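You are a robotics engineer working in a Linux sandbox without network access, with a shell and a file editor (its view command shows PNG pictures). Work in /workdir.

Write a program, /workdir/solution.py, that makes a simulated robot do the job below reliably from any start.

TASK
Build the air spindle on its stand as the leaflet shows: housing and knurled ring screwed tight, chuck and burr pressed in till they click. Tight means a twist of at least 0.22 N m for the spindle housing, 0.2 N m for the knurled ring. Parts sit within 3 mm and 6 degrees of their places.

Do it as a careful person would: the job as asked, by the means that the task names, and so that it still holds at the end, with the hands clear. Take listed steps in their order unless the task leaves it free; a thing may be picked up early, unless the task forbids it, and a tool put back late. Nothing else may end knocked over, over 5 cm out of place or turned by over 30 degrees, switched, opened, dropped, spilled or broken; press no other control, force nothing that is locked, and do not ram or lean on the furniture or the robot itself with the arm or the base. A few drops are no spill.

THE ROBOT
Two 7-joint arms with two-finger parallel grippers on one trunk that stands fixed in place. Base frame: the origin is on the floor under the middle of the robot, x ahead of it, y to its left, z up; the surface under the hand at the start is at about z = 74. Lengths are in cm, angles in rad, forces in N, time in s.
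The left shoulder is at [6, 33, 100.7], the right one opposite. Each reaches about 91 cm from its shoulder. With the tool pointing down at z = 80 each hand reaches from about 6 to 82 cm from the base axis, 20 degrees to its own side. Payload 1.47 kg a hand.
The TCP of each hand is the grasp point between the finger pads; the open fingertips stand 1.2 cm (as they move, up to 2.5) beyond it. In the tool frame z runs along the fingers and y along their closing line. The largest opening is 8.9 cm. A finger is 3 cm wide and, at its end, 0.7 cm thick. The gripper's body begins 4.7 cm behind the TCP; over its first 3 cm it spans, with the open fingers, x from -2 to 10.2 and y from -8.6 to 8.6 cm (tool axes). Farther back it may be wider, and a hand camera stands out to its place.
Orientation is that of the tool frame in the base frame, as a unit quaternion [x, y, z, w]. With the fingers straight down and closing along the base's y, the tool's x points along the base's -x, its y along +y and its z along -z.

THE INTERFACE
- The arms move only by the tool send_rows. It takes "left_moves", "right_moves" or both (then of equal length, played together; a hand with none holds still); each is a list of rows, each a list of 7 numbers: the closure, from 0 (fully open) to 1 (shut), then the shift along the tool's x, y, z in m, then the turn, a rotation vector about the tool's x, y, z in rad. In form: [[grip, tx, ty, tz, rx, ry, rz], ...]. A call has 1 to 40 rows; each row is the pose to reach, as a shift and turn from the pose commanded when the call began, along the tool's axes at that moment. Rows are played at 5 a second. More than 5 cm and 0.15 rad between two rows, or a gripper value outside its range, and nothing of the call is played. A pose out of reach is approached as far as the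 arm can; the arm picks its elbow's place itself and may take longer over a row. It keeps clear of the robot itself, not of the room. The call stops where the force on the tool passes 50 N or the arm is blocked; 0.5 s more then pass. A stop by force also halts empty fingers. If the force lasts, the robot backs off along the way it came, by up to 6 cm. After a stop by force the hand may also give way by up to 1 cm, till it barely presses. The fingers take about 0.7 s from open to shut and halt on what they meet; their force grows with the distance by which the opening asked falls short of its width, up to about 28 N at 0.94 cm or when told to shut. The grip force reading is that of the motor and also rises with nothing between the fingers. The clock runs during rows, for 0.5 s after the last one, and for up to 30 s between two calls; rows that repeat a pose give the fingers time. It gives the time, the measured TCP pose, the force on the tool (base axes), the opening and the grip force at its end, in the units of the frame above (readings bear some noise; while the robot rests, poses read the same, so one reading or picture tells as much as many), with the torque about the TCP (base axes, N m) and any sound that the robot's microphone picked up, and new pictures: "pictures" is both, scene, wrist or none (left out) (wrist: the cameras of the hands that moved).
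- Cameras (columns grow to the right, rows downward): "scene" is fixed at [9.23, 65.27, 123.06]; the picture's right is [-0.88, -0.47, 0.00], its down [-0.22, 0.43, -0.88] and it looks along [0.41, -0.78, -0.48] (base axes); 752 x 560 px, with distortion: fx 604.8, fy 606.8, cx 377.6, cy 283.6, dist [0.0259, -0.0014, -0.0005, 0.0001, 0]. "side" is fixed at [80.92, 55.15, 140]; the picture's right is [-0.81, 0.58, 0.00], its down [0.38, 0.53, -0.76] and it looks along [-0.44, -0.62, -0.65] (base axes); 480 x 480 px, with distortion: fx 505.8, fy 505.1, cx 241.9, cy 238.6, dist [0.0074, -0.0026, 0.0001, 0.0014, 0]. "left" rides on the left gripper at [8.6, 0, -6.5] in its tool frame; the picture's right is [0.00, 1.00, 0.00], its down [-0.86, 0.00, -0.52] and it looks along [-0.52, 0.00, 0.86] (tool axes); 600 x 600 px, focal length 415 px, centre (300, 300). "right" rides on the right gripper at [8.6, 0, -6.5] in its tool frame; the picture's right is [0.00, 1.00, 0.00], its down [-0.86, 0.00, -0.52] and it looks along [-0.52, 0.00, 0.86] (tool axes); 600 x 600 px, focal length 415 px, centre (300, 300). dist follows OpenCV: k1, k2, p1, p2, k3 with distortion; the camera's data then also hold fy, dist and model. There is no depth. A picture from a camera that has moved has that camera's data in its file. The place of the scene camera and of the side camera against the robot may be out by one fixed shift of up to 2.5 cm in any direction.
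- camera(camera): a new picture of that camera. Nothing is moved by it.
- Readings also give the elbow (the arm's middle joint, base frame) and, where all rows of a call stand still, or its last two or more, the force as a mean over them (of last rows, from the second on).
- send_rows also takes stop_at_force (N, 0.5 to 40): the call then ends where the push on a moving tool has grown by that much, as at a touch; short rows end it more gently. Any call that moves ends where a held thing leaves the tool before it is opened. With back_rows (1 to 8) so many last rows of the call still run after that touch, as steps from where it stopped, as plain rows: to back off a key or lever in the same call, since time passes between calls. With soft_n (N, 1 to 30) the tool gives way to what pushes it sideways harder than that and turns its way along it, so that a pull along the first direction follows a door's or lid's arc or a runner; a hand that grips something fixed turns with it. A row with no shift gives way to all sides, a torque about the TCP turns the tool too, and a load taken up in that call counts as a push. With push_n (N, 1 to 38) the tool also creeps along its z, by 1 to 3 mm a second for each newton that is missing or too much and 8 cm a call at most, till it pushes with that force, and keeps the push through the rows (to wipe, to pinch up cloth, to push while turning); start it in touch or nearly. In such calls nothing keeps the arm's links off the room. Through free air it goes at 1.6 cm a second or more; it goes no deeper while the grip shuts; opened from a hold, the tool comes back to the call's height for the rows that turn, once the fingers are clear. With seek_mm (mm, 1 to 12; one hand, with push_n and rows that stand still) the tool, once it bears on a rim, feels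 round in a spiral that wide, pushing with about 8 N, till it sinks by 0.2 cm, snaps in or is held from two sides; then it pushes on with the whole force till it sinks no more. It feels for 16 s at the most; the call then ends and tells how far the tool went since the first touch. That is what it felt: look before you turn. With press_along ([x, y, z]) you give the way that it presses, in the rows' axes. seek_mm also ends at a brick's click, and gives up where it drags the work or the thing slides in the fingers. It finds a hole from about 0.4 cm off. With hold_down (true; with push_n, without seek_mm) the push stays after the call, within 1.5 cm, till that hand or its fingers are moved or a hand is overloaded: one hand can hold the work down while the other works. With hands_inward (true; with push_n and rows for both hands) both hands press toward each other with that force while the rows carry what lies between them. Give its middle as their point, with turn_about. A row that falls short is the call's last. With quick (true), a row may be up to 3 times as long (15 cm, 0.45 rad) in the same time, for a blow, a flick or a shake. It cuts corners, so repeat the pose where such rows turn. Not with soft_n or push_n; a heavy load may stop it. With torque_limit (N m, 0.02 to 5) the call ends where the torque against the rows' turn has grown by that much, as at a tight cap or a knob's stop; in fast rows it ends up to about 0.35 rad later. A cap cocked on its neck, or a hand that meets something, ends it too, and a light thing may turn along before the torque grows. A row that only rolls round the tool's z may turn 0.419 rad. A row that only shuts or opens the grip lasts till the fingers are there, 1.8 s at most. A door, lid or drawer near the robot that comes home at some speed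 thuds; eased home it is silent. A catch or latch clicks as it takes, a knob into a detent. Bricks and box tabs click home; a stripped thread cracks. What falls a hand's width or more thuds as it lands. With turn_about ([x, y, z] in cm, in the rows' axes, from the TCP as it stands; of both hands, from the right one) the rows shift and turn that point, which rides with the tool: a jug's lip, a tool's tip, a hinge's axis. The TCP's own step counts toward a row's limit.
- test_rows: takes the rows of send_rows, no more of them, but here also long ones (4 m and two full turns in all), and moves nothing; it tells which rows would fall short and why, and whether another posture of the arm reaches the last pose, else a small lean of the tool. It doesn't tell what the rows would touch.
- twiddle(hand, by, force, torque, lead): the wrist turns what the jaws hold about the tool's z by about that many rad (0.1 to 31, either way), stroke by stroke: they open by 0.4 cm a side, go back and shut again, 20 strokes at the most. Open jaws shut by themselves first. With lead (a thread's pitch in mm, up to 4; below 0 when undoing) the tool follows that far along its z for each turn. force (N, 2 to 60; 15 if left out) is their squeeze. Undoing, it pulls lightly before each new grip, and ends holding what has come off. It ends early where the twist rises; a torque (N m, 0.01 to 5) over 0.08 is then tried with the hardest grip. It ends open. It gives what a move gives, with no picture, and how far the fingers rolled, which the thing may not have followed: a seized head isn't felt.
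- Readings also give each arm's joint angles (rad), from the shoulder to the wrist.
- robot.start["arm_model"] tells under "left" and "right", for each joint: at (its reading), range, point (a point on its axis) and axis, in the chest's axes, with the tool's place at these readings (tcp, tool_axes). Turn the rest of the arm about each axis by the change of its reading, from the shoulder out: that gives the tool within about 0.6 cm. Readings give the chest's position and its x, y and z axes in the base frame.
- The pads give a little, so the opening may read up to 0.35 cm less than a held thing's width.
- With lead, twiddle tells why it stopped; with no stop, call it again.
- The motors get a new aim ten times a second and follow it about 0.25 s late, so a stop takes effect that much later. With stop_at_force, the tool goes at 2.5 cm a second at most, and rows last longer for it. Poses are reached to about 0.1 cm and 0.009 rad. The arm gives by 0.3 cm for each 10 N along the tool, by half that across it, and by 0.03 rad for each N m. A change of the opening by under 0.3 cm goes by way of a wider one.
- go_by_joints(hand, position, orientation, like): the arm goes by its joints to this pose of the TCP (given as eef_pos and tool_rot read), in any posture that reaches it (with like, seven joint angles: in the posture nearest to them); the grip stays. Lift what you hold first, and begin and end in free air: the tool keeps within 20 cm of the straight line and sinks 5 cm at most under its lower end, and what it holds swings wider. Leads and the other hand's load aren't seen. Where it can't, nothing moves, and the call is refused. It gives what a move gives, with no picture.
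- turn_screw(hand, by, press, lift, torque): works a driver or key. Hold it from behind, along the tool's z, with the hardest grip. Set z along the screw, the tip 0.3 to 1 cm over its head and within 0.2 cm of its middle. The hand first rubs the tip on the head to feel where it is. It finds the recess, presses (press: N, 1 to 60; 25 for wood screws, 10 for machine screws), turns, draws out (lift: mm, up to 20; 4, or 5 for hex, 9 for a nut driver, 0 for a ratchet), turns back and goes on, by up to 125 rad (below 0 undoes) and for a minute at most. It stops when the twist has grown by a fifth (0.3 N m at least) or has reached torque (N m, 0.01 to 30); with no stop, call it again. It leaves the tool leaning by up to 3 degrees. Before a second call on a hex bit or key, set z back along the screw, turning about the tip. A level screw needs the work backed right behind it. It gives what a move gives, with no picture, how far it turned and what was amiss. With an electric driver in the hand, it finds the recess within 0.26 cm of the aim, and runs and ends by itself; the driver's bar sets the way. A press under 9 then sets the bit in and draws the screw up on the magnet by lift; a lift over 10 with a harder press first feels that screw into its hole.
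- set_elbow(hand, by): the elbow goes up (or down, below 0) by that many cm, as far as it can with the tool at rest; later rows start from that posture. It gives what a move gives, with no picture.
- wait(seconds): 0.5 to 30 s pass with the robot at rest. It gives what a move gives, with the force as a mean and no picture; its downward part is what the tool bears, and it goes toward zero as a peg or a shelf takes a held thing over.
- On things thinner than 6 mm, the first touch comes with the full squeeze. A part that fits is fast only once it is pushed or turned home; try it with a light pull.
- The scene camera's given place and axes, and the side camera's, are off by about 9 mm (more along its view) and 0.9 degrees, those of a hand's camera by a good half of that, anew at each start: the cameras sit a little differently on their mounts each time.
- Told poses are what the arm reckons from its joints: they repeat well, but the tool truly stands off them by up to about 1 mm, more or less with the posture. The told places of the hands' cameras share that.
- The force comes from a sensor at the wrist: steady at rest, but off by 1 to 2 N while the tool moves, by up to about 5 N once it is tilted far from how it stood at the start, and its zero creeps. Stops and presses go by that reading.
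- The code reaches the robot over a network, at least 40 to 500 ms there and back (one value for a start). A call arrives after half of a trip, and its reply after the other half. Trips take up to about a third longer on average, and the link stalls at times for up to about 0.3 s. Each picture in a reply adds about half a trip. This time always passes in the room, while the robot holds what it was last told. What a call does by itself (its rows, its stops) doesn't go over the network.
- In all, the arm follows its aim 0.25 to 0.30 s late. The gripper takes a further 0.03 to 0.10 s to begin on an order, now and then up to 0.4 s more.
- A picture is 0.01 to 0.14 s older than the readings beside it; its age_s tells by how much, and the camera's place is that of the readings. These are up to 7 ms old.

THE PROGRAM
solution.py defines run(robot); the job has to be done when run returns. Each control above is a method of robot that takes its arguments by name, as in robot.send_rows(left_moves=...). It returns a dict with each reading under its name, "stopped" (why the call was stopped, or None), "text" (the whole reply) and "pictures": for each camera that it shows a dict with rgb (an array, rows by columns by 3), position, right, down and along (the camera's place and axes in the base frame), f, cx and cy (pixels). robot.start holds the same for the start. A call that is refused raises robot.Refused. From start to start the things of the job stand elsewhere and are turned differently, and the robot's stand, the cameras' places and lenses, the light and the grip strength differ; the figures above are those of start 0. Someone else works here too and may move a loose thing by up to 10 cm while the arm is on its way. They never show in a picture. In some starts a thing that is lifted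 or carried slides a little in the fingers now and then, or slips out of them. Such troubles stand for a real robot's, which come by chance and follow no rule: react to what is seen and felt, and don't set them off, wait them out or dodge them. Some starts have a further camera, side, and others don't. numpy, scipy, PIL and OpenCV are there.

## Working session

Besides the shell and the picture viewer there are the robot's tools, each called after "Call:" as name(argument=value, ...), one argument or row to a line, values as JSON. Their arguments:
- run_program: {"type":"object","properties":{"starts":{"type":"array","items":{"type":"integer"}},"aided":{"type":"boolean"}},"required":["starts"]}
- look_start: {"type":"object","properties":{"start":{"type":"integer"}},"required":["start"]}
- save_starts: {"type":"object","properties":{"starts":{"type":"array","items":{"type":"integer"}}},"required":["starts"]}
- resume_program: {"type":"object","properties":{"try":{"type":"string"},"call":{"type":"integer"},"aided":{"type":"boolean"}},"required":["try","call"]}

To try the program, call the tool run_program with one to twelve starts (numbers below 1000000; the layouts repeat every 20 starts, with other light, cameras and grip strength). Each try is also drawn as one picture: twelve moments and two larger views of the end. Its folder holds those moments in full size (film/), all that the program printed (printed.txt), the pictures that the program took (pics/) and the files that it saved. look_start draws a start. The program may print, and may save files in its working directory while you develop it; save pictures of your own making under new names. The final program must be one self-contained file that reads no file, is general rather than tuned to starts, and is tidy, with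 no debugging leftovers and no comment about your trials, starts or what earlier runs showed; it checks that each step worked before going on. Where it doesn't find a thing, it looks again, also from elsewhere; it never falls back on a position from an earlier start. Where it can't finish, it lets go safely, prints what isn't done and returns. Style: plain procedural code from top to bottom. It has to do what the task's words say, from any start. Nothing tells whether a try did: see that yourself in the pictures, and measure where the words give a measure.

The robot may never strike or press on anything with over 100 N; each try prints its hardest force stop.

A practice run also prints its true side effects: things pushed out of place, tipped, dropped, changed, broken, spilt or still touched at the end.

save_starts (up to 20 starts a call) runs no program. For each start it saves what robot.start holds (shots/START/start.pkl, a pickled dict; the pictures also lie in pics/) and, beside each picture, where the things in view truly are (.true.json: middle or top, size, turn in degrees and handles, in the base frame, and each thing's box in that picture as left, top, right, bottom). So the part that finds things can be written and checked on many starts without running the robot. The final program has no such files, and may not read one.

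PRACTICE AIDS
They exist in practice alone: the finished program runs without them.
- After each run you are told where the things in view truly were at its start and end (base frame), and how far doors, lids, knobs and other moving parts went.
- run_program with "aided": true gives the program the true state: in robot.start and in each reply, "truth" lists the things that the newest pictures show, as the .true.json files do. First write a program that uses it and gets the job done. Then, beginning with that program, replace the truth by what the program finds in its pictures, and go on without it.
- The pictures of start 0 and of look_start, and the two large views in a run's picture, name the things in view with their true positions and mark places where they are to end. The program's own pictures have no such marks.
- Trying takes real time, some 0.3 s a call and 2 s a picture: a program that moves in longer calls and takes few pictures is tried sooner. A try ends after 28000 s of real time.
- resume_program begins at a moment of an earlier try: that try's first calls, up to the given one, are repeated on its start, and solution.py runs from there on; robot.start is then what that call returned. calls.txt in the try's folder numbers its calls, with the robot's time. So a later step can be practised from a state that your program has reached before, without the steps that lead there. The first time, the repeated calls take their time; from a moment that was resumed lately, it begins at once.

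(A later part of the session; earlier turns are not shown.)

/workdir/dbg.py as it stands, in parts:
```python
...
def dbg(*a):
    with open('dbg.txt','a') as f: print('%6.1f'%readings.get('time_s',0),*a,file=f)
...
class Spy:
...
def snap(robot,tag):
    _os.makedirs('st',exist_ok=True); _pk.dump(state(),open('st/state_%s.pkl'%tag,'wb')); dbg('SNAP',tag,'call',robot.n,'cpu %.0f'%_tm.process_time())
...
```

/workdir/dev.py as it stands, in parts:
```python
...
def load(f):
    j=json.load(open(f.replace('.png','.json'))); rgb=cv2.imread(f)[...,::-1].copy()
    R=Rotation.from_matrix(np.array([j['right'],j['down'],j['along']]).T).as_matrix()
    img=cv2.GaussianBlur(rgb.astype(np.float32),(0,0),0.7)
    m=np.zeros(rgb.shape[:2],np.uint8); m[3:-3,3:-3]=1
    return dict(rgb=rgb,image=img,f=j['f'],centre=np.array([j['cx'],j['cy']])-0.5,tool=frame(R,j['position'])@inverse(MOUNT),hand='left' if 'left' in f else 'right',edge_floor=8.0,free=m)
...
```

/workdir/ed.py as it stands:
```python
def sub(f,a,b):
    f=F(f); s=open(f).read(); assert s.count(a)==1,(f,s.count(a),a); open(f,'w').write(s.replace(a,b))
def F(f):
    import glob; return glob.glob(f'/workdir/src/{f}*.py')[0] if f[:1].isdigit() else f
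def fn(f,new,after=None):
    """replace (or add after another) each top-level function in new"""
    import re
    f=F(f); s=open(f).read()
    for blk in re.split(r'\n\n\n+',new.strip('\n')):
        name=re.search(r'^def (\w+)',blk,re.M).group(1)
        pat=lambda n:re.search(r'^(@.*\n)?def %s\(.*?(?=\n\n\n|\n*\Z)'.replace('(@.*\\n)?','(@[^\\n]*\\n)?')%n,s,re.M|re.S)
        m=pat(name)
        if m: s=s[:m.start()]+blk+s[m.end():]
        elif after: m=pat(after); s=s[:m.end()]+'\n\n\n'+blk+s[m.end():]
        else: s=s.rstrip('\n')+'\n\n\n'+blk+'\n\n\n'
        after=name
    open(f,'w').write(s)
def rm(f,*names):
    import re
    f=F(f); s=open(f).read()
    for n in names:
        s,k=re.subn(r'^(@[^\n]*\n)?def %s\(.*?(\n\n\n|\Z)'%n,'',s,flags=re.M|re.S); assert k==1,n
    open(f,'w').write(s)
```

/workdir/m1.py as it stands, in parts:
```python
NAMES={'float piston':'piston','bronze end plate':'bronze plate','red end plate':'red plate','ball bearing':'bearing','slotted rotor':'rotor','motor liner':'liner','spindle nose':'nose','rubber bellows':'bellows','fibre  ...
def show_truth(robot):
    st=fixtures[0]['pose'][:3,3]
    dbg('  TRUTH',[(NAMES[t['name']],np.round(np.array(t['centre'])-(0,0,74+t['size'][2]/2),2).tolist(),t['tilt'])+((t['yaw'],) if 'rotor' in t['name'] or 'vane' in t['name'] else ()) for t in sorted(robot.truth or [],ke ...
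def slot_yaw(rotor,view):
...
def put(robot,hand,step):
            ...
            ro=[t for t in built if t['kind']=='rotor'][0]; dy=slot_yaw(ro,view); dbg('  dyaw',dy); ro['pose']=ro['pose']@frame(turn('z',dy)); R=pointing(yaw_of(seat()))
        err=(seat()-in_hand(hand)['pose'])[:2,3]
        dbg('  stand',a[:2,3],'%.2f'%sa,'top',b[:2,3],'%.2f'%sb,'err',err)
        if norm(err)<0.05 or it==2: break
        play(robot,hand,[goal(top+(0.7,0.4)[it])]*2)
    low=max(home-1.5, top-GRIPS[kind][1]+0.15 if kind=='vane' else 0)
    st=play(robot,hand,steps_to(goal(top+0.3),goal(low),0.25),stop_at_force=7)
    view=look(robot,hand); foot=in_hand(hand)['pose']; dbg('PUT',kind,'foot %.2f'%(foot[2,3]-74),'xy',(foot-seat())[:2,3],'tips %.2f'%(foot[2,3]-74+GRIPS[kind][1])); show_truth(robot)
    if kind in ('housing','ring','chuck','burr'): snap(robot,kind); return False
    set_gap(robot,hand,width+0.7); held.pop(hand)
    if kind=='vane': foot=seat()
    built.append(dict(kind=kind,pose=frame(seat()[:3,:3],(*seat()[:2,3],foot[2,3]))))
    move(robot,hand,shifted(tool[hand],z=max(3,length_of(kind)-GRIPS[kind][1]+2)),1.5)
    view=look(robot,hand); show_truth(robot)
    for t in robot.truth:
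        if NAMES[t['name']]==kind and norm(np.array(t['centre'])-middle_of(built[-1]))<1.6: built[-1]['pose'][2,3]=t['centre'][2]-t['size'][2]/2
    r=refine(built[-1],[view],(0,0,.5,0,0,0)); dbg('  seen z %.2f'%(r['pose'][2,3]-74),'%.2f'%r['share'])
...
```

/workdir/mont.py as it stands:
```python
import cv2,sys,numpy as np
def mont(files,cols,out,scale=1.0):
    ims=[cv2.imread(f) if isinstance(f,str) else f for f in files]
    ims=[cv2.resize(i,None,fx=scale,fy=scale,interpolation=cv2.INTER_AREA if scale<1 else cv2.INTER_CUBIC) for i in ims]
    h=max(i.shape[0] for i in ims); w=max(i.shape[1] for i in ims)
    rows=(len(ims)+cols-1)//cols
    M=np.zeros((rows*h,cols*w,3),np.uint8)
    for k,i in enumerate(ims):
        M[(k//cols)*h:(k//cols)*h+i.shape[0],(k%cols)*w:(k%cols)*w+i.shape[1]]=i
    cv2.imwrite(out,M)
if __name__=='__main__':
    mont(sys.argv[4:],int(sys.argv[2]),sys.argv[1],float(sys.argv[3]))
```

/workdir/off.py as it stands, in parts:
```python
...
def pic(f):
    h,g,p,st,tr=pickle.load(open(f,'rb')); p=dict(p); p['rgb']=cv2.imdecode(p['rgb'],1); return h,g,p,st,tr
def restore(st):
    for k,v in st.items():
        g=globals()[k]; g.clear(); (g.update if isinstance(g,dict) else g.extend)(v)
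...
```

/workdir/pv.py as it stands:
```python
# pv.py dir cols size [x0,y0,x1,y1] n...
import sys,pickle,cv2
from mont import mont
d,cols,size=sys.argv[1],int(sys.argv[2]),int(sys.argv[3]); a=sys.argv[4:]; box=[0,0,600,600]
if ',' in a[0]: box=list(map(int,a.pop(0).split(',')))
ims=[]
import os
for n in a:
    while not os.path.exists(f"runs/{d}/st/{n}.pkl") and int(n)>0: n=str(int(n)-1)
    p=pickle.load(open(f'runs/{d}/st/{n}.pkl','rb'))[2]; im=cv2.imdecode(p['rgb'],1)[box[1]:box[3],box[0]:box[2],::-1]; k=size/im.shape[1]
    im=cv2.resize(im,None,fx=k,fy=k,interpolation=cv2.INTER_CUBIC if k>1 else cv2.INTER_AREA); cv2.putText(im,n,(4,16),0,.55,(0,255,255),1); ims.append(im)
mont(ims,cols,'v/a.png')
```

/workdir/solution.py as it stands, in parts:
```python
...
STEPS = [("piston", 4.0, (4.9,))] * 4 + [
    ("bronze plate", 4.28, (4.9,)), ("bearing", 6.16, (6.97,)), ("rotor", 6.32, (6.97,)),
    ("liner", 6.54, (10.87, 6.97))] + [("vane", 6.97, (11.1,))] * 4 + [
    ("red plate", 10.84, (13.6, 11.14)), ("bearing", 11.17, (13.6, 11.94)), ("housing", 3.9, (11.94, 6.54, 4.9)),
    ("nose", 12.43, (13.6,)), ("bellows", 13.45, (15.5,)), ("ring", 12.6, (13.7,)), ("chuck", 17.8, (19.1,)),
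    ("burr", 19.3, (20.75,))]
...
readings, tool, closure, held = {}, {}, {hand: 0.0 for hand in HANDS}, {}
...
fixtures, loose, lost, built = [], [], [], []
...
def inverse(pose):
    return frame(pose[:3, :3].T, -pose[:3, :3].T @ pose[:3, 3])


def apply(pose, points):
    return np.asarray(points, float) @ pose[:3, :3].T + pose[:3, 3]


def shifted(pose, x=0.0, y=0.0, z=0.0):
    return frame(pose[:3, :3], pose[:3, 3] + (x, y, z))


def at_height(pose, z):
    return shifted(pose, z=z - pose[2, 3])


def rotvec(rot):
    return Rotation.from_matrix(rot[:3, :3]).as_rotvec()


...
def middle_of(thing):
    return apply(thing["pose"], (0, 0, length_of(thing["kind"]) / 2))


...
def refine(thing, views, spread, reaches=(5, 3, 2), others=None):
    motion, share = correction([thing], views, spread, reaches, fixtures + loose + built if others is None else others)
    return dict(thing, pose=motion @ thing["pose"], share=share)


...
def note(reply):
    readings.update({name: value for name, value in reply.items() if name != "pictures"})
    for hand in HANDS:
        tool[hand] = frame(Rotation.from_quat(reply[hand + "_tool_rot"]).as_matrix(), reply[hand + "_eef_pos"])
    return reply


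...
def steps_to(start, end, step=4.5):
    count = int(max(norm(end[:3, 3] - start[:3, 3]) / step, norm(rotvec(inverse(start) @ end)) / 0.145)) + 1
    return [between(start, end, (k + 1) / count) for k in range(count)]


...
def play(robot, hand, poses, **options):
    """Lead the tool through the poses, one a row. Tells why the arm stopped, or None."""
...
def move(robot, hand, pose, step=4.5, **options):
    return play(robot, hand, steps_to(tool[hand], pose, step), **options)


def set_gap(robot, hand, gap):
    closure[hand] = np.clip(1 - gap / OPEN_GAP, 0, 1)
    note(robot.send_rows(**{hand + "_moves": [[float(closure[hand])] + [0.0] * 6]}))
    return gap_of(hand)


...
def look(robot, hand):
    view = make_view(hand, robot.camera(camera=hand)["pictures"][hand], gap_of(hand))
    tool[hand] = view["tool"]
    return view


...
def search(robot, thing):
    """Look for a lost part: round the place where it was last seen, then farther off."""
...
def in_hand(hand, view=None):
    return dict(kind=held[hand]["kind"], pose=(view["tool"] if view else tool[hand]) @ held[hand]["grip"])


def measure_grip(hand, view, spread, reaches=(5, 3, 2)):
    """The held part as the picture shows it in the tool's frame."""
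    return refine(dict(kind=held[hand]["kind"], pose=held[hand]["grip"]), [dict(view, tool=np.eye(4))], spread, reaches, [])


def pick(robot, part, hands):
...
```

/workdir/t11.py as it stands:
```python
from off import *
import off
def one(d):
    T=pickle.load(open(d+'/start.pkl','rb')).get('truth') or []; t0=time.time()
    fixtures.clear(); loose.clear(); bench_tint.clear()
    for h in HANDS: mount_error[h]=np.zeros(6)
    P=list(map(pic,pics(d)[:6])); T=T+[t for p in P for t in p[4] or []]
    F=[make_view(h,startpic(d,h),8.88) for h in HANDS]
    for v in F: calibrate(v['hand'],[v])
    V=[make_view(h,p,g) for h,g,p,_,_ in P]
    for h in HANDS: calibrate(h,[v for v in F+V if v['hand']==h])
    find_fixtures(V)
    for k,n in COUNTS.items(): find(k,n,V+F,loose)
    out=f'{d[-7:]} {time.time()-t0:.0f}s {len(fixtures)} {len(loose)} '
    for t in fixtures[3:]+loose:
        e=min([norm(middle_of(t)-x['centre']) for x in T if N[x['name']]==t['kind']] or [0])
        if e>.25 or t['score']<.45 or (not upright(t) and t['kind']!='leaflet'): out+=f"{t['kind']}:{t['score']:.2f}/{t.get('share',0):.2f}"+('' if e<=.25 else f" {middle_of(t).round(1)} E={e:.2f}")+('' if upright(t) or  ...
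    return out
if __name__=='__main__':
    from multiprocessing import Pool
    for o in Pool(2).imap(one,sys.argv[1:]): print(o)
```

```bash
cd /workdir; ls runs/008_start12/film; tail -n 12 runs/008_start12/dbg.txt | sed 's/  */ /g' | cut -c1-200; cat > t17.py <<'EOF'
from off import *
h,g,p,st,tr=pic('runs/008_start12/st/186.pkl'); restore(st)
for t in loose: print(t['kind'],t['pose'][:3,3],end='; ')
EOF
python3 t17.py; python3 - <<'EOF'
import cv2
a=cv2.imread('/workdir/runs/008_start12/film.png'); cv2.imwrite('/workdir/v/a.png',a[600:])
EOF
```

```text
00_0s.png
01_24s.png
02_63s.png
03_84s.png
04_104s.png
05_126s.png
06_149s.png
07_178s.png
08_210s.png
09_250s.png
10_303s.png
11_348s.png
 331.6 SNAP 9 call 178 cpu 32
 331.6 #179 send_ro r 2 [46.11, -3.77, 91.52] F [0.3, 0.2, -0.1] Tz -0.01 gap 0.99 
 334.0 #180 send_ro r 16 [32.12, -31.34, 87.18] F [0.3, 0.4, -0.2] Tz 0.0 gap 1.68 
 338.1 #181 pic
 338.1 #182 send_ro r 3 [32.17, -31.44, 82.83] F [0.2, 0.0, -0.4] Tz 0.0 gap 1.68 
 340.2 #183 pic
 340.2 PICK vane right seen [ 33.69 -31.36 74.78] [ 0.25 -0.01 -0. ] 0.86
 340.2 #184 send_ro r 4 {'stop_at_force': 6} [32.51, -31.39, 79.9] F [0.3, 0.3, 0.3] Tz -0.01 gap 1.68 
 343.2 #185 send_ro r 1 [32.49, -31.38, 79.9] F [0.4, 0.3, -0.1] Tz -0.01 gap 0.27 
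 344.8 #186 pic
 344.8 gap 0.27 grip [ 1.18 -0.02 5.09] -> [ 1.15 -0.01 5.09] 0.41
 344.8 #187 send_ro r 15 [38.44, -17.03, 85.63] F [1.4, 1.3, 2.5] Tz 0.0 gap 0.0 stopped in row 10 (right hand): the held thing left the tool; the commanded pose is now the measured one
housing [60.19 15.23 74.  ]; red plate [42.7   7.15 73.99]; bellows [ 27.42 -14.42  74.02]; bearing [26.05 -4.21 73.99]; ring [ 47.95 -30.97  73.99]; nose [ 34.52 -39.87  73.97]; chuck [ 26.52 -28.21  73.98]; vane [ 33.46 -20.59  74.78]; burr [ 54.39 -25.55  75.1 ]; 
```

View /workdir/v/a.png

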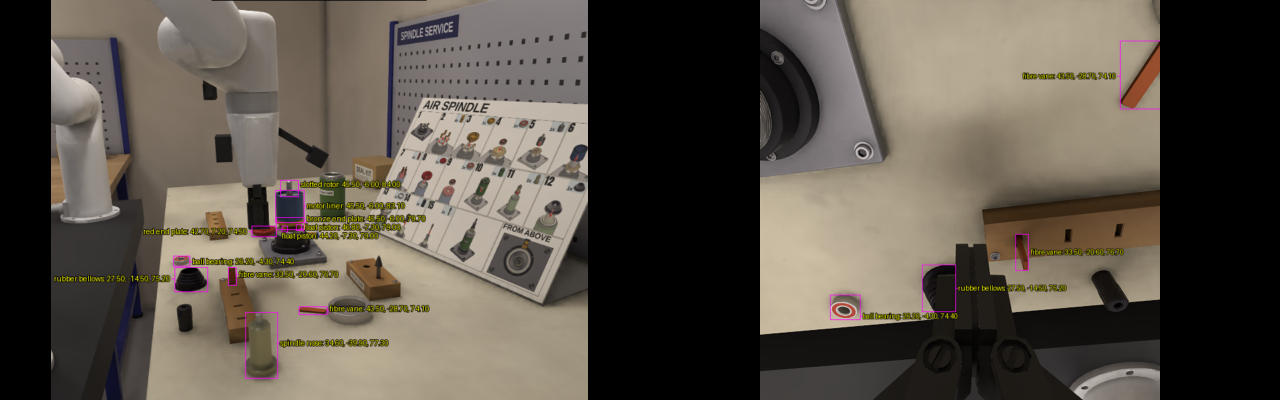

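```bash
cd /workdir; cat > m2.py <<'EOF'
def run(robot):
    robot=Spy(robot); note(robot.start)
    st=_pk.load(open('/workdir/runs/008_start12/st/186.pkl','rb'))[3]
    for k,v in st.items():
        g=globals()[k]; g.clear(); (g.update if isinstance(g,dict) else g.extend)(v)
    h='right'
    for d in [(0,0,2),(0,0,2),(0,0,2),(2,4,0),(2,4,0),(2,4,2),(-6,-12,4),(6,12,-4)]:
        s=move(robot,h,shifted(tool[h],*d)); v=look(robot,h); m=measure_grip(h,v,(0.3,0.05,0.3,0.02,0.1,0))
        dbg(m['pose'][:3,3],np.degrees(rotvec(m['pose']@inverse(held[h]['grip']))),m['share'],[(apply(inverse(tool[h]),t['centre']),t['tilt']) for t in robot.truth if 'vane' in t['name'] and norm(np.array(t['centre'])-tool[h][:3,3])<4.5])
        if s: break
EOF
cat src/*.py dbg.py m2.py > solution.py; sed -n 184,187p runs/008_start12/calls.txt
```

```text
184 343.2 s send_rows
185 344.8 s send_rows
186 345.1 s camera
187 348.2 s send_rows
```

Call:
resume_program(
  try="008_start12",
  call=185,
  aided=true,
)

```text
start 12: the program crashed; ended at 347 s after 2 calls; force stops 0; side effects: sp vane3 is still touched; picture: runs/009_start12/film.png
truly, at the start (base frame, cm): float piston middle [39.7, 25.2, 75.0], turned -29.0 degrees; fibre vane middle [33.5, -20.6, 76.7], turned 0.0 degrees; float piston middle [25.1, 10.7, 75.0], turned 32.0 degrees; fibre vane middle [33.5, -24.2, 76.7], turned 0.0 degrees; float piston middle [53.9, 29.7, 75.0], turned 179.0 degrees; fibre vane middle [33.5, -27.8, 76.7], turned 0.0 degrees; float piston middle [26.4, 17.8, 75.0], turned -95.0 degrees; fibre vane middle [33.5, -31.4, 76.7], turned 0.0 degrees; bronze end plate middle [58.9, 4.1, 75.4], turned 101.0 degrees; red end plate middle [42.7, 7.2, 74.5], turned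 164.0 degrees; ball bearing middle [26.2, -4.3, 74.4], turned -159.0 degrees; ball bearing middle [47.1, -19.6, 74.4], turned -142.0 degrees; slotted rotor middle [49.8, 2.9, 77.7], turned -178.0 degrees; motor liner middle [34.0, -0.3, 76.3], turned 108.0 degrees; spindle nose middle [34.6, -39.9, 77.3], turned -143.0 degrees; rubber bellows middle [27.5, -14.5, 75.2], turned 153.0 degrees
truly, at the end (base frame, cm): float piston middle [44.2, -7.3, 79.0], turned -59.0 degrees; fibre vane middle [33.5, -20.6, 76.7], turned 0.0 degrees; float piston middle [46.8, -4.7, 79.0], turned 56.0 degrees; fibre vane middle [46.8, -6.3, 83.1], turned 166.0 degrees; float piston middle [46.8, -7.3, 79.0], turned 130.0 degrees; fibre vane middle [45.8, -4.7, 83.1], turned -103.0 degrees; float piston middle [44.2, -4.7, 79.0], turned -109.0 degrees; fibre vane middle [33.5, -31.4, 78.6], turned 0.0 degrees; bronze end plate middle [45.5, -6.0, 79.7], turned 86.0 degrees; red end plate middle [42.7, 7.2, 74.5], turned 164.0 degrees; ball bearing middle [26.2, -4.3, 74.4], turned -159.0 degrees; ball bearing middle [45.5, -6.0, 80.7], turned -125.0 degrees; slotted rotor middle [45.5, -6.0, 84.0], turned 166.0 degrees; motor liner middle [45.5, -6.0, 83.1], turned 93.0 degrees; spindle nose middle [34.6, -39.9, 77.3], turned -143.0 degrees; rubber bellows middle [27.5, -14.5, 75.2], turned 153.0 degrees
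Traceback (most recent call last):
  File "solution.py", line 1148, in run
    s=move(robot,h,shifted(tool[h],*d)); v=look(robot,h); m=measure_grip(h,v,(0.3,0.05,0.3,0.02,0.1,0))
                                                            ~~~~~~~~~~~~^^^^^^^^^^^^^^^^^^^^^^^^^^^^^^^
  File "solution.py", line 1082, in measure_grip
    return refine(dict(kind=held[hand]["kind"], pose=held[hand]["grip"]), [dict(view, tool=np.eye(4))], spread, reaches, [])
                            ~~~~^^^^^^
KeyError: 'right'
```

```bash
cd /workdir; d=$(ls -td runs/* | head -1); echo $d; grep -v 'pic$' $d/dbg.txt | sed 's/  */ /g' | cut -c1-220
```

```text
runs/009_start12
 344.8 #1 send_ro r 1 [32.43, -31.39, 81.89] F [0.3, 0.1, 0.0] Tz -0.01 gap 0.33 
```

```bash
cd /workdir; sed -i "s/^    h='right'/    h='right'; held[h]=dict(kind='vane',grip=frame(turn('x',180),(1.17,0,5.09)))/" m2.py; cat src/*.py dbg.py m2.py > solution.py
```

```text
(no output)
```

Call:
resume_program(
  try="008_start12",
  call=185,
  aided=true,
)

```text
start 12: the program ran to its end; ended at 363 s after 16 calls; force stops 0; side effects: sp vane3 is still touched; picture: runs/010_start12/film.png
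truly, at the start (base frame, cm): float piston middle [39.7, 25.2, 75.0], turned -29.0 degrees; fibre vane middle [33.5, -20.6, 76.7], turned 0.0 degrees; float piston middle [25.1, 10.7, 75.0], turned 32.0 degrees; fibre vane middle [33.5, -24.2, 76.7], turned 0.0 degrees; float piston middle [53.9, 29.7, 75.0], turned 179.0 degrees; fibre vane middle [33.5, -27.8, 76.7], turned 0.0 degrees; float piston middle [26.4, 17.8, 75.0], turned -95.0 degrees; fibre vane middle [33.5, -31.4, 76.7], turned 0.0 degrees; bronze end plate middle [58.9, 4.1, 75.4], turned 101.0 degrees; red end plate middle [42.7, 7.2, 74.5], turned 164.0 degrees; ball bearing middle [26.2, -4.3, 74.4], turned -159.0 degrees; ball bearing middle [47.1, -19.6, 74.4], turned -142.0 degrees; slotted rotor middle [49.8, 2.9, 77.7], turned -178.0 degrees; motor liner middle [34.0, -0.3, 76.3], turned 108.0 degrees; spindle nose middle [34.6, -39.9, 77.3], turned -143.0 degrees; rubber bellows middle [27.5, -14.5, 75.2], turned 153.0 degrees
truly, at the end (base frame, cm): float piston middle [44.2, -7.3, 79.0], turned -59.0 degrees; fibre vane middle [33.5, -20.6, 76.7], turned 0.0 degrees; float piston middle [46.8, -7.3, 79.0], turned 130.0 degrees; fibre vane middle [39.5, -19.5, 84.7], turned 1.0 degrees; bronze end plate middle [45.5, -6.0, 79.7], turned 86.0 degrees; red end plate middle [42.7, 7.2, 74.5], turned 164.0 degrees; ball bearing middle [26.2, -4.3, 74.4], turned -159.0 degrees; slotted rotor middle [45.5, -6.0, 84.0], turned 166.0 degrees; motor liner middle [45.5, -6.0, 83.1], turned 93.0 degrees; spindle nose middle [34.6, -39.9, 77.3], turned -143.0 degrees; rubber bellows middle [27.5, -14.5, 75.2], turned 153.0 degrees; spindle housing middle [60.1, 15.4, 78.9], turned -60.0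 degrees; knurled ring middle [48.1, -31.0, 74.7], turned -159.0 degrees; burr chuck middle [26.6, -28.3, 75.6], turned -32.0 degrees; tapered burr middle [54.5, -25.6, 77.3], turned 90.0 degrees; leaflet middle [78.1, -14.1, 87.3], turned -76.0 degrees
```

```bash
cd /workdir; d=$(ls -td runs/* | head -1); echo $d; grep -v 'pic$' $d/dbg.txt | sed 's/  */ /g' | cut -c1-220
```

```text
runs/010_start12
 344.8 #1 send_ro r 1 [32.48, -31.39, 81.86] F [0.4, 0.1, 0.0] Tz -0.01 gap 0.33 
 345.9 [ 1.15 -0. 5.09] [-0.29 0.41 -0. ] 0.7571428571428571 [(array([0.98, 0. , 3.24]), 0)]
 345.9 #3 send_ro r 1 [32.47, -31.42, 83.83] F [0.4, 0.0, -0.3] Tz -0.01 gap 0.33 
 347.6 [1.08 0. 5.08] [-0.53 -0.75 -0. ] 0.8571428571428571 [(array([ 0.97, -0.03, 3.21]), 0)]
 347.6 #5 send_ro r 1 [32.44, -31.42, 85.92] F [0.3, 0.1, -0.2] Tz -0.01 gap 0.33 
 349.5 [1.04 0. 5.07] [-0.48 -1.31 -0. ] 0.9420289855072463 [(array([ 0.99, -0.02, 3.17]), 0)]
 349.5 #7 send_ro r 1 [34.45, -27.46, 85.88] F [0.3, 0.2, -0.2] Tz -0.01 gap 0.33 
 352.1 [1.08 0.01 5.08] [-0.66 -0.67 -0. ] 0.9285714285714286 [(array([1.03, 0.04, 3.24]), 0)]
 352.1 #9 send_ro r 1 [36.47, -23.45, 85.88] F [0.5, 0.0, 0.0] Tz 0.0 gap 0.33 
 353.9 [1.27 0.02 5.13] [-0.74 1.13 -0. ] 0.7432432432432432 [(array([1.02, 0.05, 3.19]), 0)]
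 353.9 #11 send_ro r 2 [38.39, -19.43, 87.88] F [0.1, 0.5, 0.0] Tz -0.01 gap 0.33 
 355.9 [1.07 0.01 5.08] [-0.48 -0.29 -0. ] 0.7857142857142857 [(array([1.03, 0.02, 3.26]), 0)]
 355.9 #13 send_ro r 4 [32.54, -31.39, 91.87] F [0.2, 0.2, 0.1] Tz 0.01 gap 0.33 
 359.1 [1.03 0. 5.06] [-0.43 -1.26 -0. ] 0.9117647058823529 [(array([0.97, 0.04, 3.27]), 0)]
 359.1 #15 send_ro r 4 [38.47, -19.57, 87.89] F [0.3, 0.0, 0.1] Tz 0.0 gap 0.33 
 362.3 [1.08 0.01 5.08] [-0.57 -0.07 -0. ] 0.8285714285714286 [(array([0.97, 0.08, 3.17]), 0)]
```

```bash
cd /workdir
python3 - <<'EOF'
s=open('/workdir/m1.py').read()
s=s[:s.index('def run(')]
s=s.replace("if kind in ('housing','ring','chuck','burr'): snap(robot,kind); return False","if kind in ('housing','ring','chuck','burr'): snap(robot,kind); fin(robot,hand,kind); foot=in_hand(hand)['pose']")
s=s.replace("'fibre vane':'vane'}","'fibre vane':'vane','spindle housing':'housing','knurled ring':'ring','burr chuck':'chuck','tapered burr':'burr'}").replace("NAMES[t['name']]","NAMES.get(t['name'])")
s+='''
def fin(robot,hand,kind):
    if kind in('housing','ring'):
        for i in range(3):
            r=note(robot.twiddle(hand=hand,by=16,force=25,torque=0.3,lead=1.5)); look(robot,hand); show_truth(robot); dbg('foot',in_hand(hand)['pose'][:3,3],[k for k in r if not k.startswith(('left','right','chest'))])
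            if 'twist' in r['text'] and 'no stop' not in r['text']: break
    else:
        for f in (15,25,35):
            play(robot,hand,steps_to(tool[hand],shifted(tool[hand],z=-2.5),0.2),stop_at_force=10); dbg('foot',in_hand(hand)['pose'][:3,3]); t=readings['text']; look(robot,hand); show_truth(robot)
            if 'click' in t: break
def run(robot):
    robot=Spy(robot); note(robot.start); restore('/workdir/runs/008_start25/st/state_housing.pkl'); hand=list(held)[0]
    fin(robot,hand,'housing'); built.append(in_hand(hand)); held.clear(); set_gap(robot,hand,7.2); move(robot,hand,shifted(tool[hand],z=6),2)
    v=look(robot,hand); r=refine(built[-1],[v],(.3,.3,.5,0,0,0),(8,5,3,2)); dbg('housing seen',r['pose'][:3,3],r['share'],[t for t in robot.truth if t['name'] not in list(NAMES)[:9]]); built[-1]['pose']=at_height(fixtures[0]['pose'],r['pose'][2,3])
    for i,step in list(enumerate(STEPS))[15:]:
        hand=None
        while not hand:
            while lost: t=lost.pop(); dbg('LOST',t['kind'],middle_of(t)); search(robot,t); dbg('FOUND',middle_of(loose[-1]),loose[-1]['score'])
            part=[t for t in loose if t['kind']==step[0]][0]
            hand=pick(robot,part,{'left':0,'right':0})
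        if not put(robot,hand,step): return
        snap(robot,str(i))
'''
open('/workdir/m2.py','w').write(s)
EOF
cat src/*.py dbg.py m2.py > solution.py
```

```text
(no output)
```

Call:
resume_program(
  try="008_start25",
  call=275,
  aided=true,
)

```text
start 25: the program ran to its end; ended at 904 s after 104 calls; force stops 0; side effects: none; picture: runs/011_start25/film.png
truly, at the start (base frame, cm): float piston middle [42.0, 30.7, 75.0], turned -39.0 degrees; fibre vane middle [33.5, -20.6, 76.7], turned 0.0 degrees; float piston middle [24.5, -3.2, 75.0], turned -96.0 degrees; fibre vane middle [33.5, -24.2, 76.7], turned 0.0 degrees; float piston middle [54.2, -10.0, 75.0], turned 136.0 degrees; fibre vane middle [33.5, -27.8, 76.7], turned 0.0 degrees; float piston middle [35.8, 3.8, 75.0], turned -114.0 degrees; fibre vane middle [33.5, -31.4, 76.7], turned 0.0 degrees; bronze end plate middle [30.4, -8.9, 75.4], turned -174.0 degrees; red end plate middle [59.9, -18.4, 74.5], turned -73.0 degrees; ball bearing middle [51.3, 11.4, 74.4], turned -165.0 degrees; ball bearing middle [47.4, 22.0, 74.4], turned -91.0 degrees; slotted rotor middle [58.2, -3.2, 77.7], turned 136.0 degrees; motor liner middle [44.1, 8.9, 76.3], turned 28.0 degrees; spindle nose middle [60.4, -9.4, 77.3], turned 19.0 degrees; rubber bellows middle [48.2, -18.0, 75.2], turned 54.0 degrees
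truly, at the end (base frame, cm): float piston middle [46.8, -7.2, 79.0], turned -57.0 degrees; fibre vane middle [46.5, -6.9, 83.1], turned 139.0 degrees; float piston middle [46.8, -4.7, 79.0], turned -142.0 degrees; fibre vane middle [46.5, -5.0, 83.1], turned -133.0 degrees; float piston middle [44.2, -4.7, 79.0], turned 105.0 degrees; fibre vane middle [44.6, -5.1, 83.1], turned -46.0 degrees; float piston middle [44.2, -7.2, 79.0], turned -130.0 degrees; fibre vane middle [40.6, -17.3, 74.5], turned -102.0 degrees; bronze end plate middle [45.5, -6.0, 79.7], turned 169.0 degrees; red end plate middle [45.5, -6.0, 85.6], turned -58.0 degrees; ball bearing middle [45.5, -6.0, 86.1], turned -178.0 degrees; ball bearing middle [45.5, -6.0, 80.7], turned -121.0 degrees; slotted rotor middle [45.5, -6.0, 84.0], turned 136.0 degrees; motor liner middle [45.5, -6.0, 83.1], turned 12.0 degrees; spindle nose middle [45.5, -6.0, 90.4], turned 27.0 degrees; rubber bellows middle [45.5, -6.0, 89.0], turned 62.0 degrees
```

```bash
cd /workdir; d=$(ls -td runs/* | head -1); echo $d; grep -v 'pic$\|inhand\| stand ' $d/dbg.txt | grep -v 'send_ro.*gap [0-9.]* $' | sed 's/  */ /g' | cut -c1-620
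```

```text
runs/011_start25
 530.8 #1 twiddle l 0 {'by': 16, 'force': 25, 'torque': 0.3, 'lead': 1.5} [45.37, -6.02, 86.23] F [-0.2, 0.3, 0.2] Tz 0.0 gap 7.25 fingers rolled: 16.005 | strokes: 7
 593.5 TRUTH [('liner', [45.5, -6.0, 6.8], 0), ('rotor', [45.5, -6.0, 6.35], 0, 136.0), ('red plate', [45.5, -6.0, 11.05], 0), ('bearing', [45.5, -6.0, 11.7], 0)]
 593.5 foot [45.45 -5.95 78.52] ['stopped', 'text', 'time_s', 'fingers rolled', 'strokes', 'truth', 'pictures']
 593.5 #3 twiddle l 0 {'by': 16, 'force': 25, 'torque': 0.3, 'lead': 1.5} [45.37, -6.02, 86.3] F [0.0, 0.3, 0.2] Tz 0.01 gap 7.25 fingers rolled: 9.006 | strokes: 6 | stopped: the twist at the wrist rose to the torque asked for
 643.4 TRUTH [('liner', [45.5, -6.0, 6.8], 0), ('rotor', [45.5, -6.0, 6.35], 0, 136.0), ('red plate', [45.5, -6.0, 11.05], 0), ('bearing', [45.5, -6.0, 11.7], 0)]
 643.4 foot [45.37 -6.05 78.59] ['stopped', 'text', 'time_s', 'fingers rolled', 'strokes', 'truth', 'pictures']
 647.4 housing seen [45.42 -6.09 78.81] 0.32195121951219513 []
 660.2 PICK nose right seen [60.28 -9.4 73.98] [ 0.01 -0. 0. ] 0.61
 665.4 gap 2.37 grip [ 0.02 -0.03 5.28] -> [ 0. -0.01 5.28] 0.52
 670.0 #18 send_ro r 15 {'stop_at_force': 7} [45.4, -6.07, 92.31] F [-0.7, 0.6, -0.4] Tz 0.02 gap 2.37 stopped in row 10 (right hand): TOUCH
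 674.1 PUT nose foot 13.04 xy [ 0.06 -0.02] tips 15.84
 674.1 TRUTH [('rotor', [45.5, -6.0, 6.35], 0, 136.0), ('red plate', [45.5, -6.0, 11.05], 0), ('bearing', [45.5, -6.0, 11.7], 0), ('nose', [45.5, -6.0, 13.05], 0)]
 678.1 TRUTH [('rotor', [45.5, -6.0, 6.35], 0, 136.0), ('red plate', [45.5, -6.0, 11.05], 0), ('bearing', [45.5, -6.0, 11.7], 0), ('nose', [45.5, -6.0, 13.05], 0)]
 678.1 seen z 13.09 0.48
 678.1 SNAP 15 call 22 cpu 2
 684.7 PICK bellows right seen [ 48.25 -17.98 74.01] [ 0.11 -0. 0. ] 0.33
 689.9 gap 4.14 grip [0.04 0.05 2.7 ] -> [-0.06 -0.01 2.7 ] 0.27
 695.1 #32 send_ro r 33 {'stop_at_force': 7} [45.38, -6.01, 90.49] F [-0.7, -0.2, 0.0] Tz 0.01 gap 4.14 stopped in row 28 (right hand): TOUCH
 702.7 PUT bellows foot 13.80 xy [0.01 0.03] tips 14.15
 702.7 TRUTH [('red plate', [45.5, -6.0, 11.05], 0), ('bearing', [45.5, -6.0, 11.7], 0), ('bellows', [45.4, -6.0, 13.8], 0), ('nose', [45.5, -6.0, 13.05], 0)]
 706.6 TRUTH [('red plate', [45.5, -6.0, 11.05], 0), ('bearing', [45.5, -6.0, 11.7], 0), ('bellows', [45.5, -6.0, 13.8], 0), ('nose', [45.5, -6.0, 13.05], 0)]
 706.6 seen z 13.83 0.38
 706.6 SNAP 16 call 36 cpu 4
 715.6 PICK ring right seen [ 52.24 -38.43 73.99] [0.06 0.03 0. ] 0.39
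 720.1 gap 5.81 grip [-0.03 -0.03 2.44] -> [-0.05 -0.01 2.44] 0.32
 730.8 #51 send_ro r 36 {'stop_at_force': 7} [45.46, -5.99, 89.94] F [-0.4, 0.3, -0.4] Tz 0.0 gap 5.81 stopped in row 28 (right hand): TOUCH
 738.2 PUT ring foot 13.49 xy [0.12 0.02] tips 13.79
 738.2 TRUTH [('red plate', [45.5, -6.0, 11.05], 0), ('bearing', [45.5, -6.0, 11.7], 0), ('bellows', [45.5, -6.0, 13.8], 0), ('nose', [45.5, -6.0, 13.05], 0)]
 738.2 SNAP ring call 52 cpu 6
 738.2 #53 twiddle r 0 {'by': 16, 'force': 25, 'torque': 0.3, 'lead': 1.5} [45.43, -5.95, 89.64] F [-0.6, 0.0, -0.5] Tz 0.02 gap 7.25 fingers rolled: 16.005 | strokes: 7
 801.0 TRUTH [('red plate', [45.5, -6.0, 11.05], 0), ('bearing', [45.5, -6.0, 11.7], 0), ('bellows', [45.5, -6.0, 13.8], 0), ('nose', [45.5, -6.0, 13.05], 0)]
 801.0 foot [45.46 -5.98 87.19] ['stopped', 'text', 'time_s', 'fingers rolled', 'strokes', 'truth', 'pictures']
 801.0 #55 twiddle r 0 {'by': 16, 'force': 25, 'torque': 0.3, 'lead': 1.5} [45.43, -5.92, 89.62] F [-0.6, 0.1, -0.8] Tz 0.01 gap 7.29 fingers rolled: 2.723 | strokes: 4 | stopped: the twist at the wrist rose to the torque asked for
 827.1 TRUTH [('red plate', [45.5, -6.0, 11.05], 0), ('bearing', [45.5, -6.0, 11.7], 0), ('bellows', [45.5, -6.0, 13.8], 0), ('nose', [45.5, -6.0, 13.05], 0)]
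 827.1 foot [45.48 -5.9 87.15] ['stopped', 'text', 'time_s', 'fingers rolled', 'strokes', 'truth', 'pictures']
 830.9 TRUTH [('red plate', [45.5, -6.0, 11.05], 0), ('bearing', [45.5, -6.0, 11.7], 0), ('bellows', [45.5, -6.0, 13.8], 0), ('nose', [45.5, -6.0, 13.05], 0)]
 830.9 seen z 13.06 0.31
 830.9 SNAP 17 call 59 cpu 6
 839.2 PICK chuck right seen [ 36.88 -14.29 73.98] [0.06 0.03 0. ] 0.64
 844.0 gap 1.78 grip [-0.01 -0. 3.54] -> [-0.03 -0. 3.54] 0.41
 853.6 #74 send_ro r 15 {'stop_at_force': 7} [45.49, -5.93, 96.17] F [-0.6, -0.2, 0.0] Tz 0.03 gap 1.78 heard: snap | stopped in row 9 (right hand): TOUCH
 857.2 PUT chuck foot 18.61 xy [0.04 0.04] tips 19.61
 857.2 TRUTH [('red plate', [45.5, -6.0, 11.05], 0), ('bearing', [45.5, -6.0, 11.7], 0), ('bellows', [45.5, -6.0, 13.8], 0), ('nose', [45.5, -6.0, 13.05], 0)]
 857.2 SNAP chuck call 75 cpu 8
 857.2 #76 send_ro r 13 {'stop_at_force': 10} [45.48, -5.96, 96.17] F [-0.8, -0.5, 0.0] Tz 0.02 gap 1.78 stopped in row 5 (right hand): TOUCH
 860.1 foot [45.45 -6.02 92.63]
 860.1 TRUTH [('red plate', [45.5, -6.0, 11.05], 0), ('bearing', [45.5, -6.0, 11.7], 0), ('bellows', [45.5, -6.0, 13.8], 0), ('nose', [45.5, -6.0, 13.05], 0)]
 860.1 #78 send_ro r 13 {'stop_at_force': 10} [45.48, -5.96, 96.17] F [-0.5, 0.3, -0.1] Tz 0.03 gap 1.78 stopped in row 5 (right hand): TOUCH
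 863.0 foot [45.45 -6.02 92.63]
 863.0 TRUTH [('red plate', [45.5, -6.0, 11.05], 0), ('bearing', [45.5, -6.0, 11.7], 0), ('bellows', [45.5, -6.0, 13.8], 0), ('nose', [45.5, -6.0, 13.05], 0)]
 863.0 #80 send_ro r 13 {'stop_at_force': 10} [45.48, -5.96, 96.17] F [-0.7, 0.2, -0.1] Tz 0.03 gap 1.78 stopped in row 5 (right hand): TOUCH
 865.7 foot [45.45 -6.02 92.63]
 865.7 TRUTH [('red plate', [45.5, -6.0, 11.05], 0), ('bearing', [45.5, -6.0, 11.7], 0), ('bellows', [45.5, -6.0, 13.8], 0), ('nose', [45.5, -6.0, 13.05], 0)]
 869.5 TRUTH [('red plate', [45.5, -6.0, 11.05], 0), ('bearing', [45.5, -6.0, 11.7], 0), ('bellows', [45.5, -6.0, 13.8], 0), ('nose', [45.5, -6.0, 13.05], 0)]
 869.5 seen z 18.64 0.56
 869.5 SNAP 18 call 84 cpu 8
 876.0 PICK burr right seen [ 54.47 -25.54 75.1 ] [ 0.08 -0.04 0. ] 0.72
 880.6 gap 1.07 grip [ 0.04 -0. 4.91] -> [ 0.01 -0.01 4.91] 0.43
 886.1 #94 send_ro r 17 {'stop_at_force': 7} [45.5, -5.98, 99.18] F [-0.1, 0.1, -0.4] Tz 0.01 gap 1.07 heard: snap | stopped in row 11 (right hand): TOUCH
 890.2 PUT burr foot 20.25 xy [0.09 0.01] tips 22.65
 890.2 TRUTH [('red plate', [45.5, -6.0, 11.05], 0), ('bearing', [45.5, -6.0, 11.7], 0), ('bellows', [45.5, -6.0, 13.8], 0), ('nose', [45.5, -6.0, 13.05], 0)]
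 890.2 SNAP burr call 95 cpu 10
 890.2 #96 send_ro r 13 {'stop_at_force': 10} [45.48, -5.99, 99.18] F [-0.7, -0.6, 0.1] Tz 0.01 gap 1.07 stopped in row 5 (right hand): TOUCH
 893.1 foot [45.49 -5.99 94.27]
 893.1 TRUTH [('red plate', [45.5, -6.0, 11.05], 0), ('bearing', [45.5, -6.0, 11.7], 0), ('bellows', [45.5, -6.0, 13.8], 0), ('nose', [45.5, -6.0, 13.05], 0)]
 893.1 #98 send_ro r 13 {'stop_at_force': 10} [45.51, -5.97, 99.18] F [-0.4, 0.0, -0.2] Tz 0.02 gap 1.07 stopped in row 5 (right hand): TOUCH
 896.0 foot [45.49 -6. 94.27]
 896.0 TRUTH [('red plate', [45.5, -6.0, 11.05], 0), ('bearing', [45.5, -6.0, 11.7], 0), ('bellows', [45.5, -6.0, 13.8], 0), ('nose', [45.5, -6.0, 13.05], 0)]
 896.0 #100 send_ro r 13 {'stop_at_force': 10} [45.5, -5.99, 99.17] F [-0.4, 0.1, -0.6] Tz 0.02 gap 1.07 stopped in row 5 (right hand): TOUCH
 898.9 foot [45.48 -6.02 94.26]
 898.9 TRUTH [('red plate', [45.5, -6.0, 11.05], 0), ('bearing', [45.5, -6.0, 11.7], 0), ('bellows', [45.5, -6.0, 13.8], 0), ('nose', [45.5, -6.0, 13.05], 0)]
 902.6 TRUTH [('red plate', [45.5, -6.0, 11.05], 0), ('bearing', [45.5, -6.0, 11.7], 0), ('bellows', [45.5, -6.0, 13.8], 0), ('nose', [45.5, -6.0, 13.05], 0)]
 902.6 seen z 20.28 0.48
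 902.6 SNAP 19 call 104 cpu 10
```

```bash
cd /workdir; rm v/a.png; python3 pv.py 011_start25 4 370 120,100,480,460 2 7 15 22 36 59 73 104
```

```text
(no output)
```

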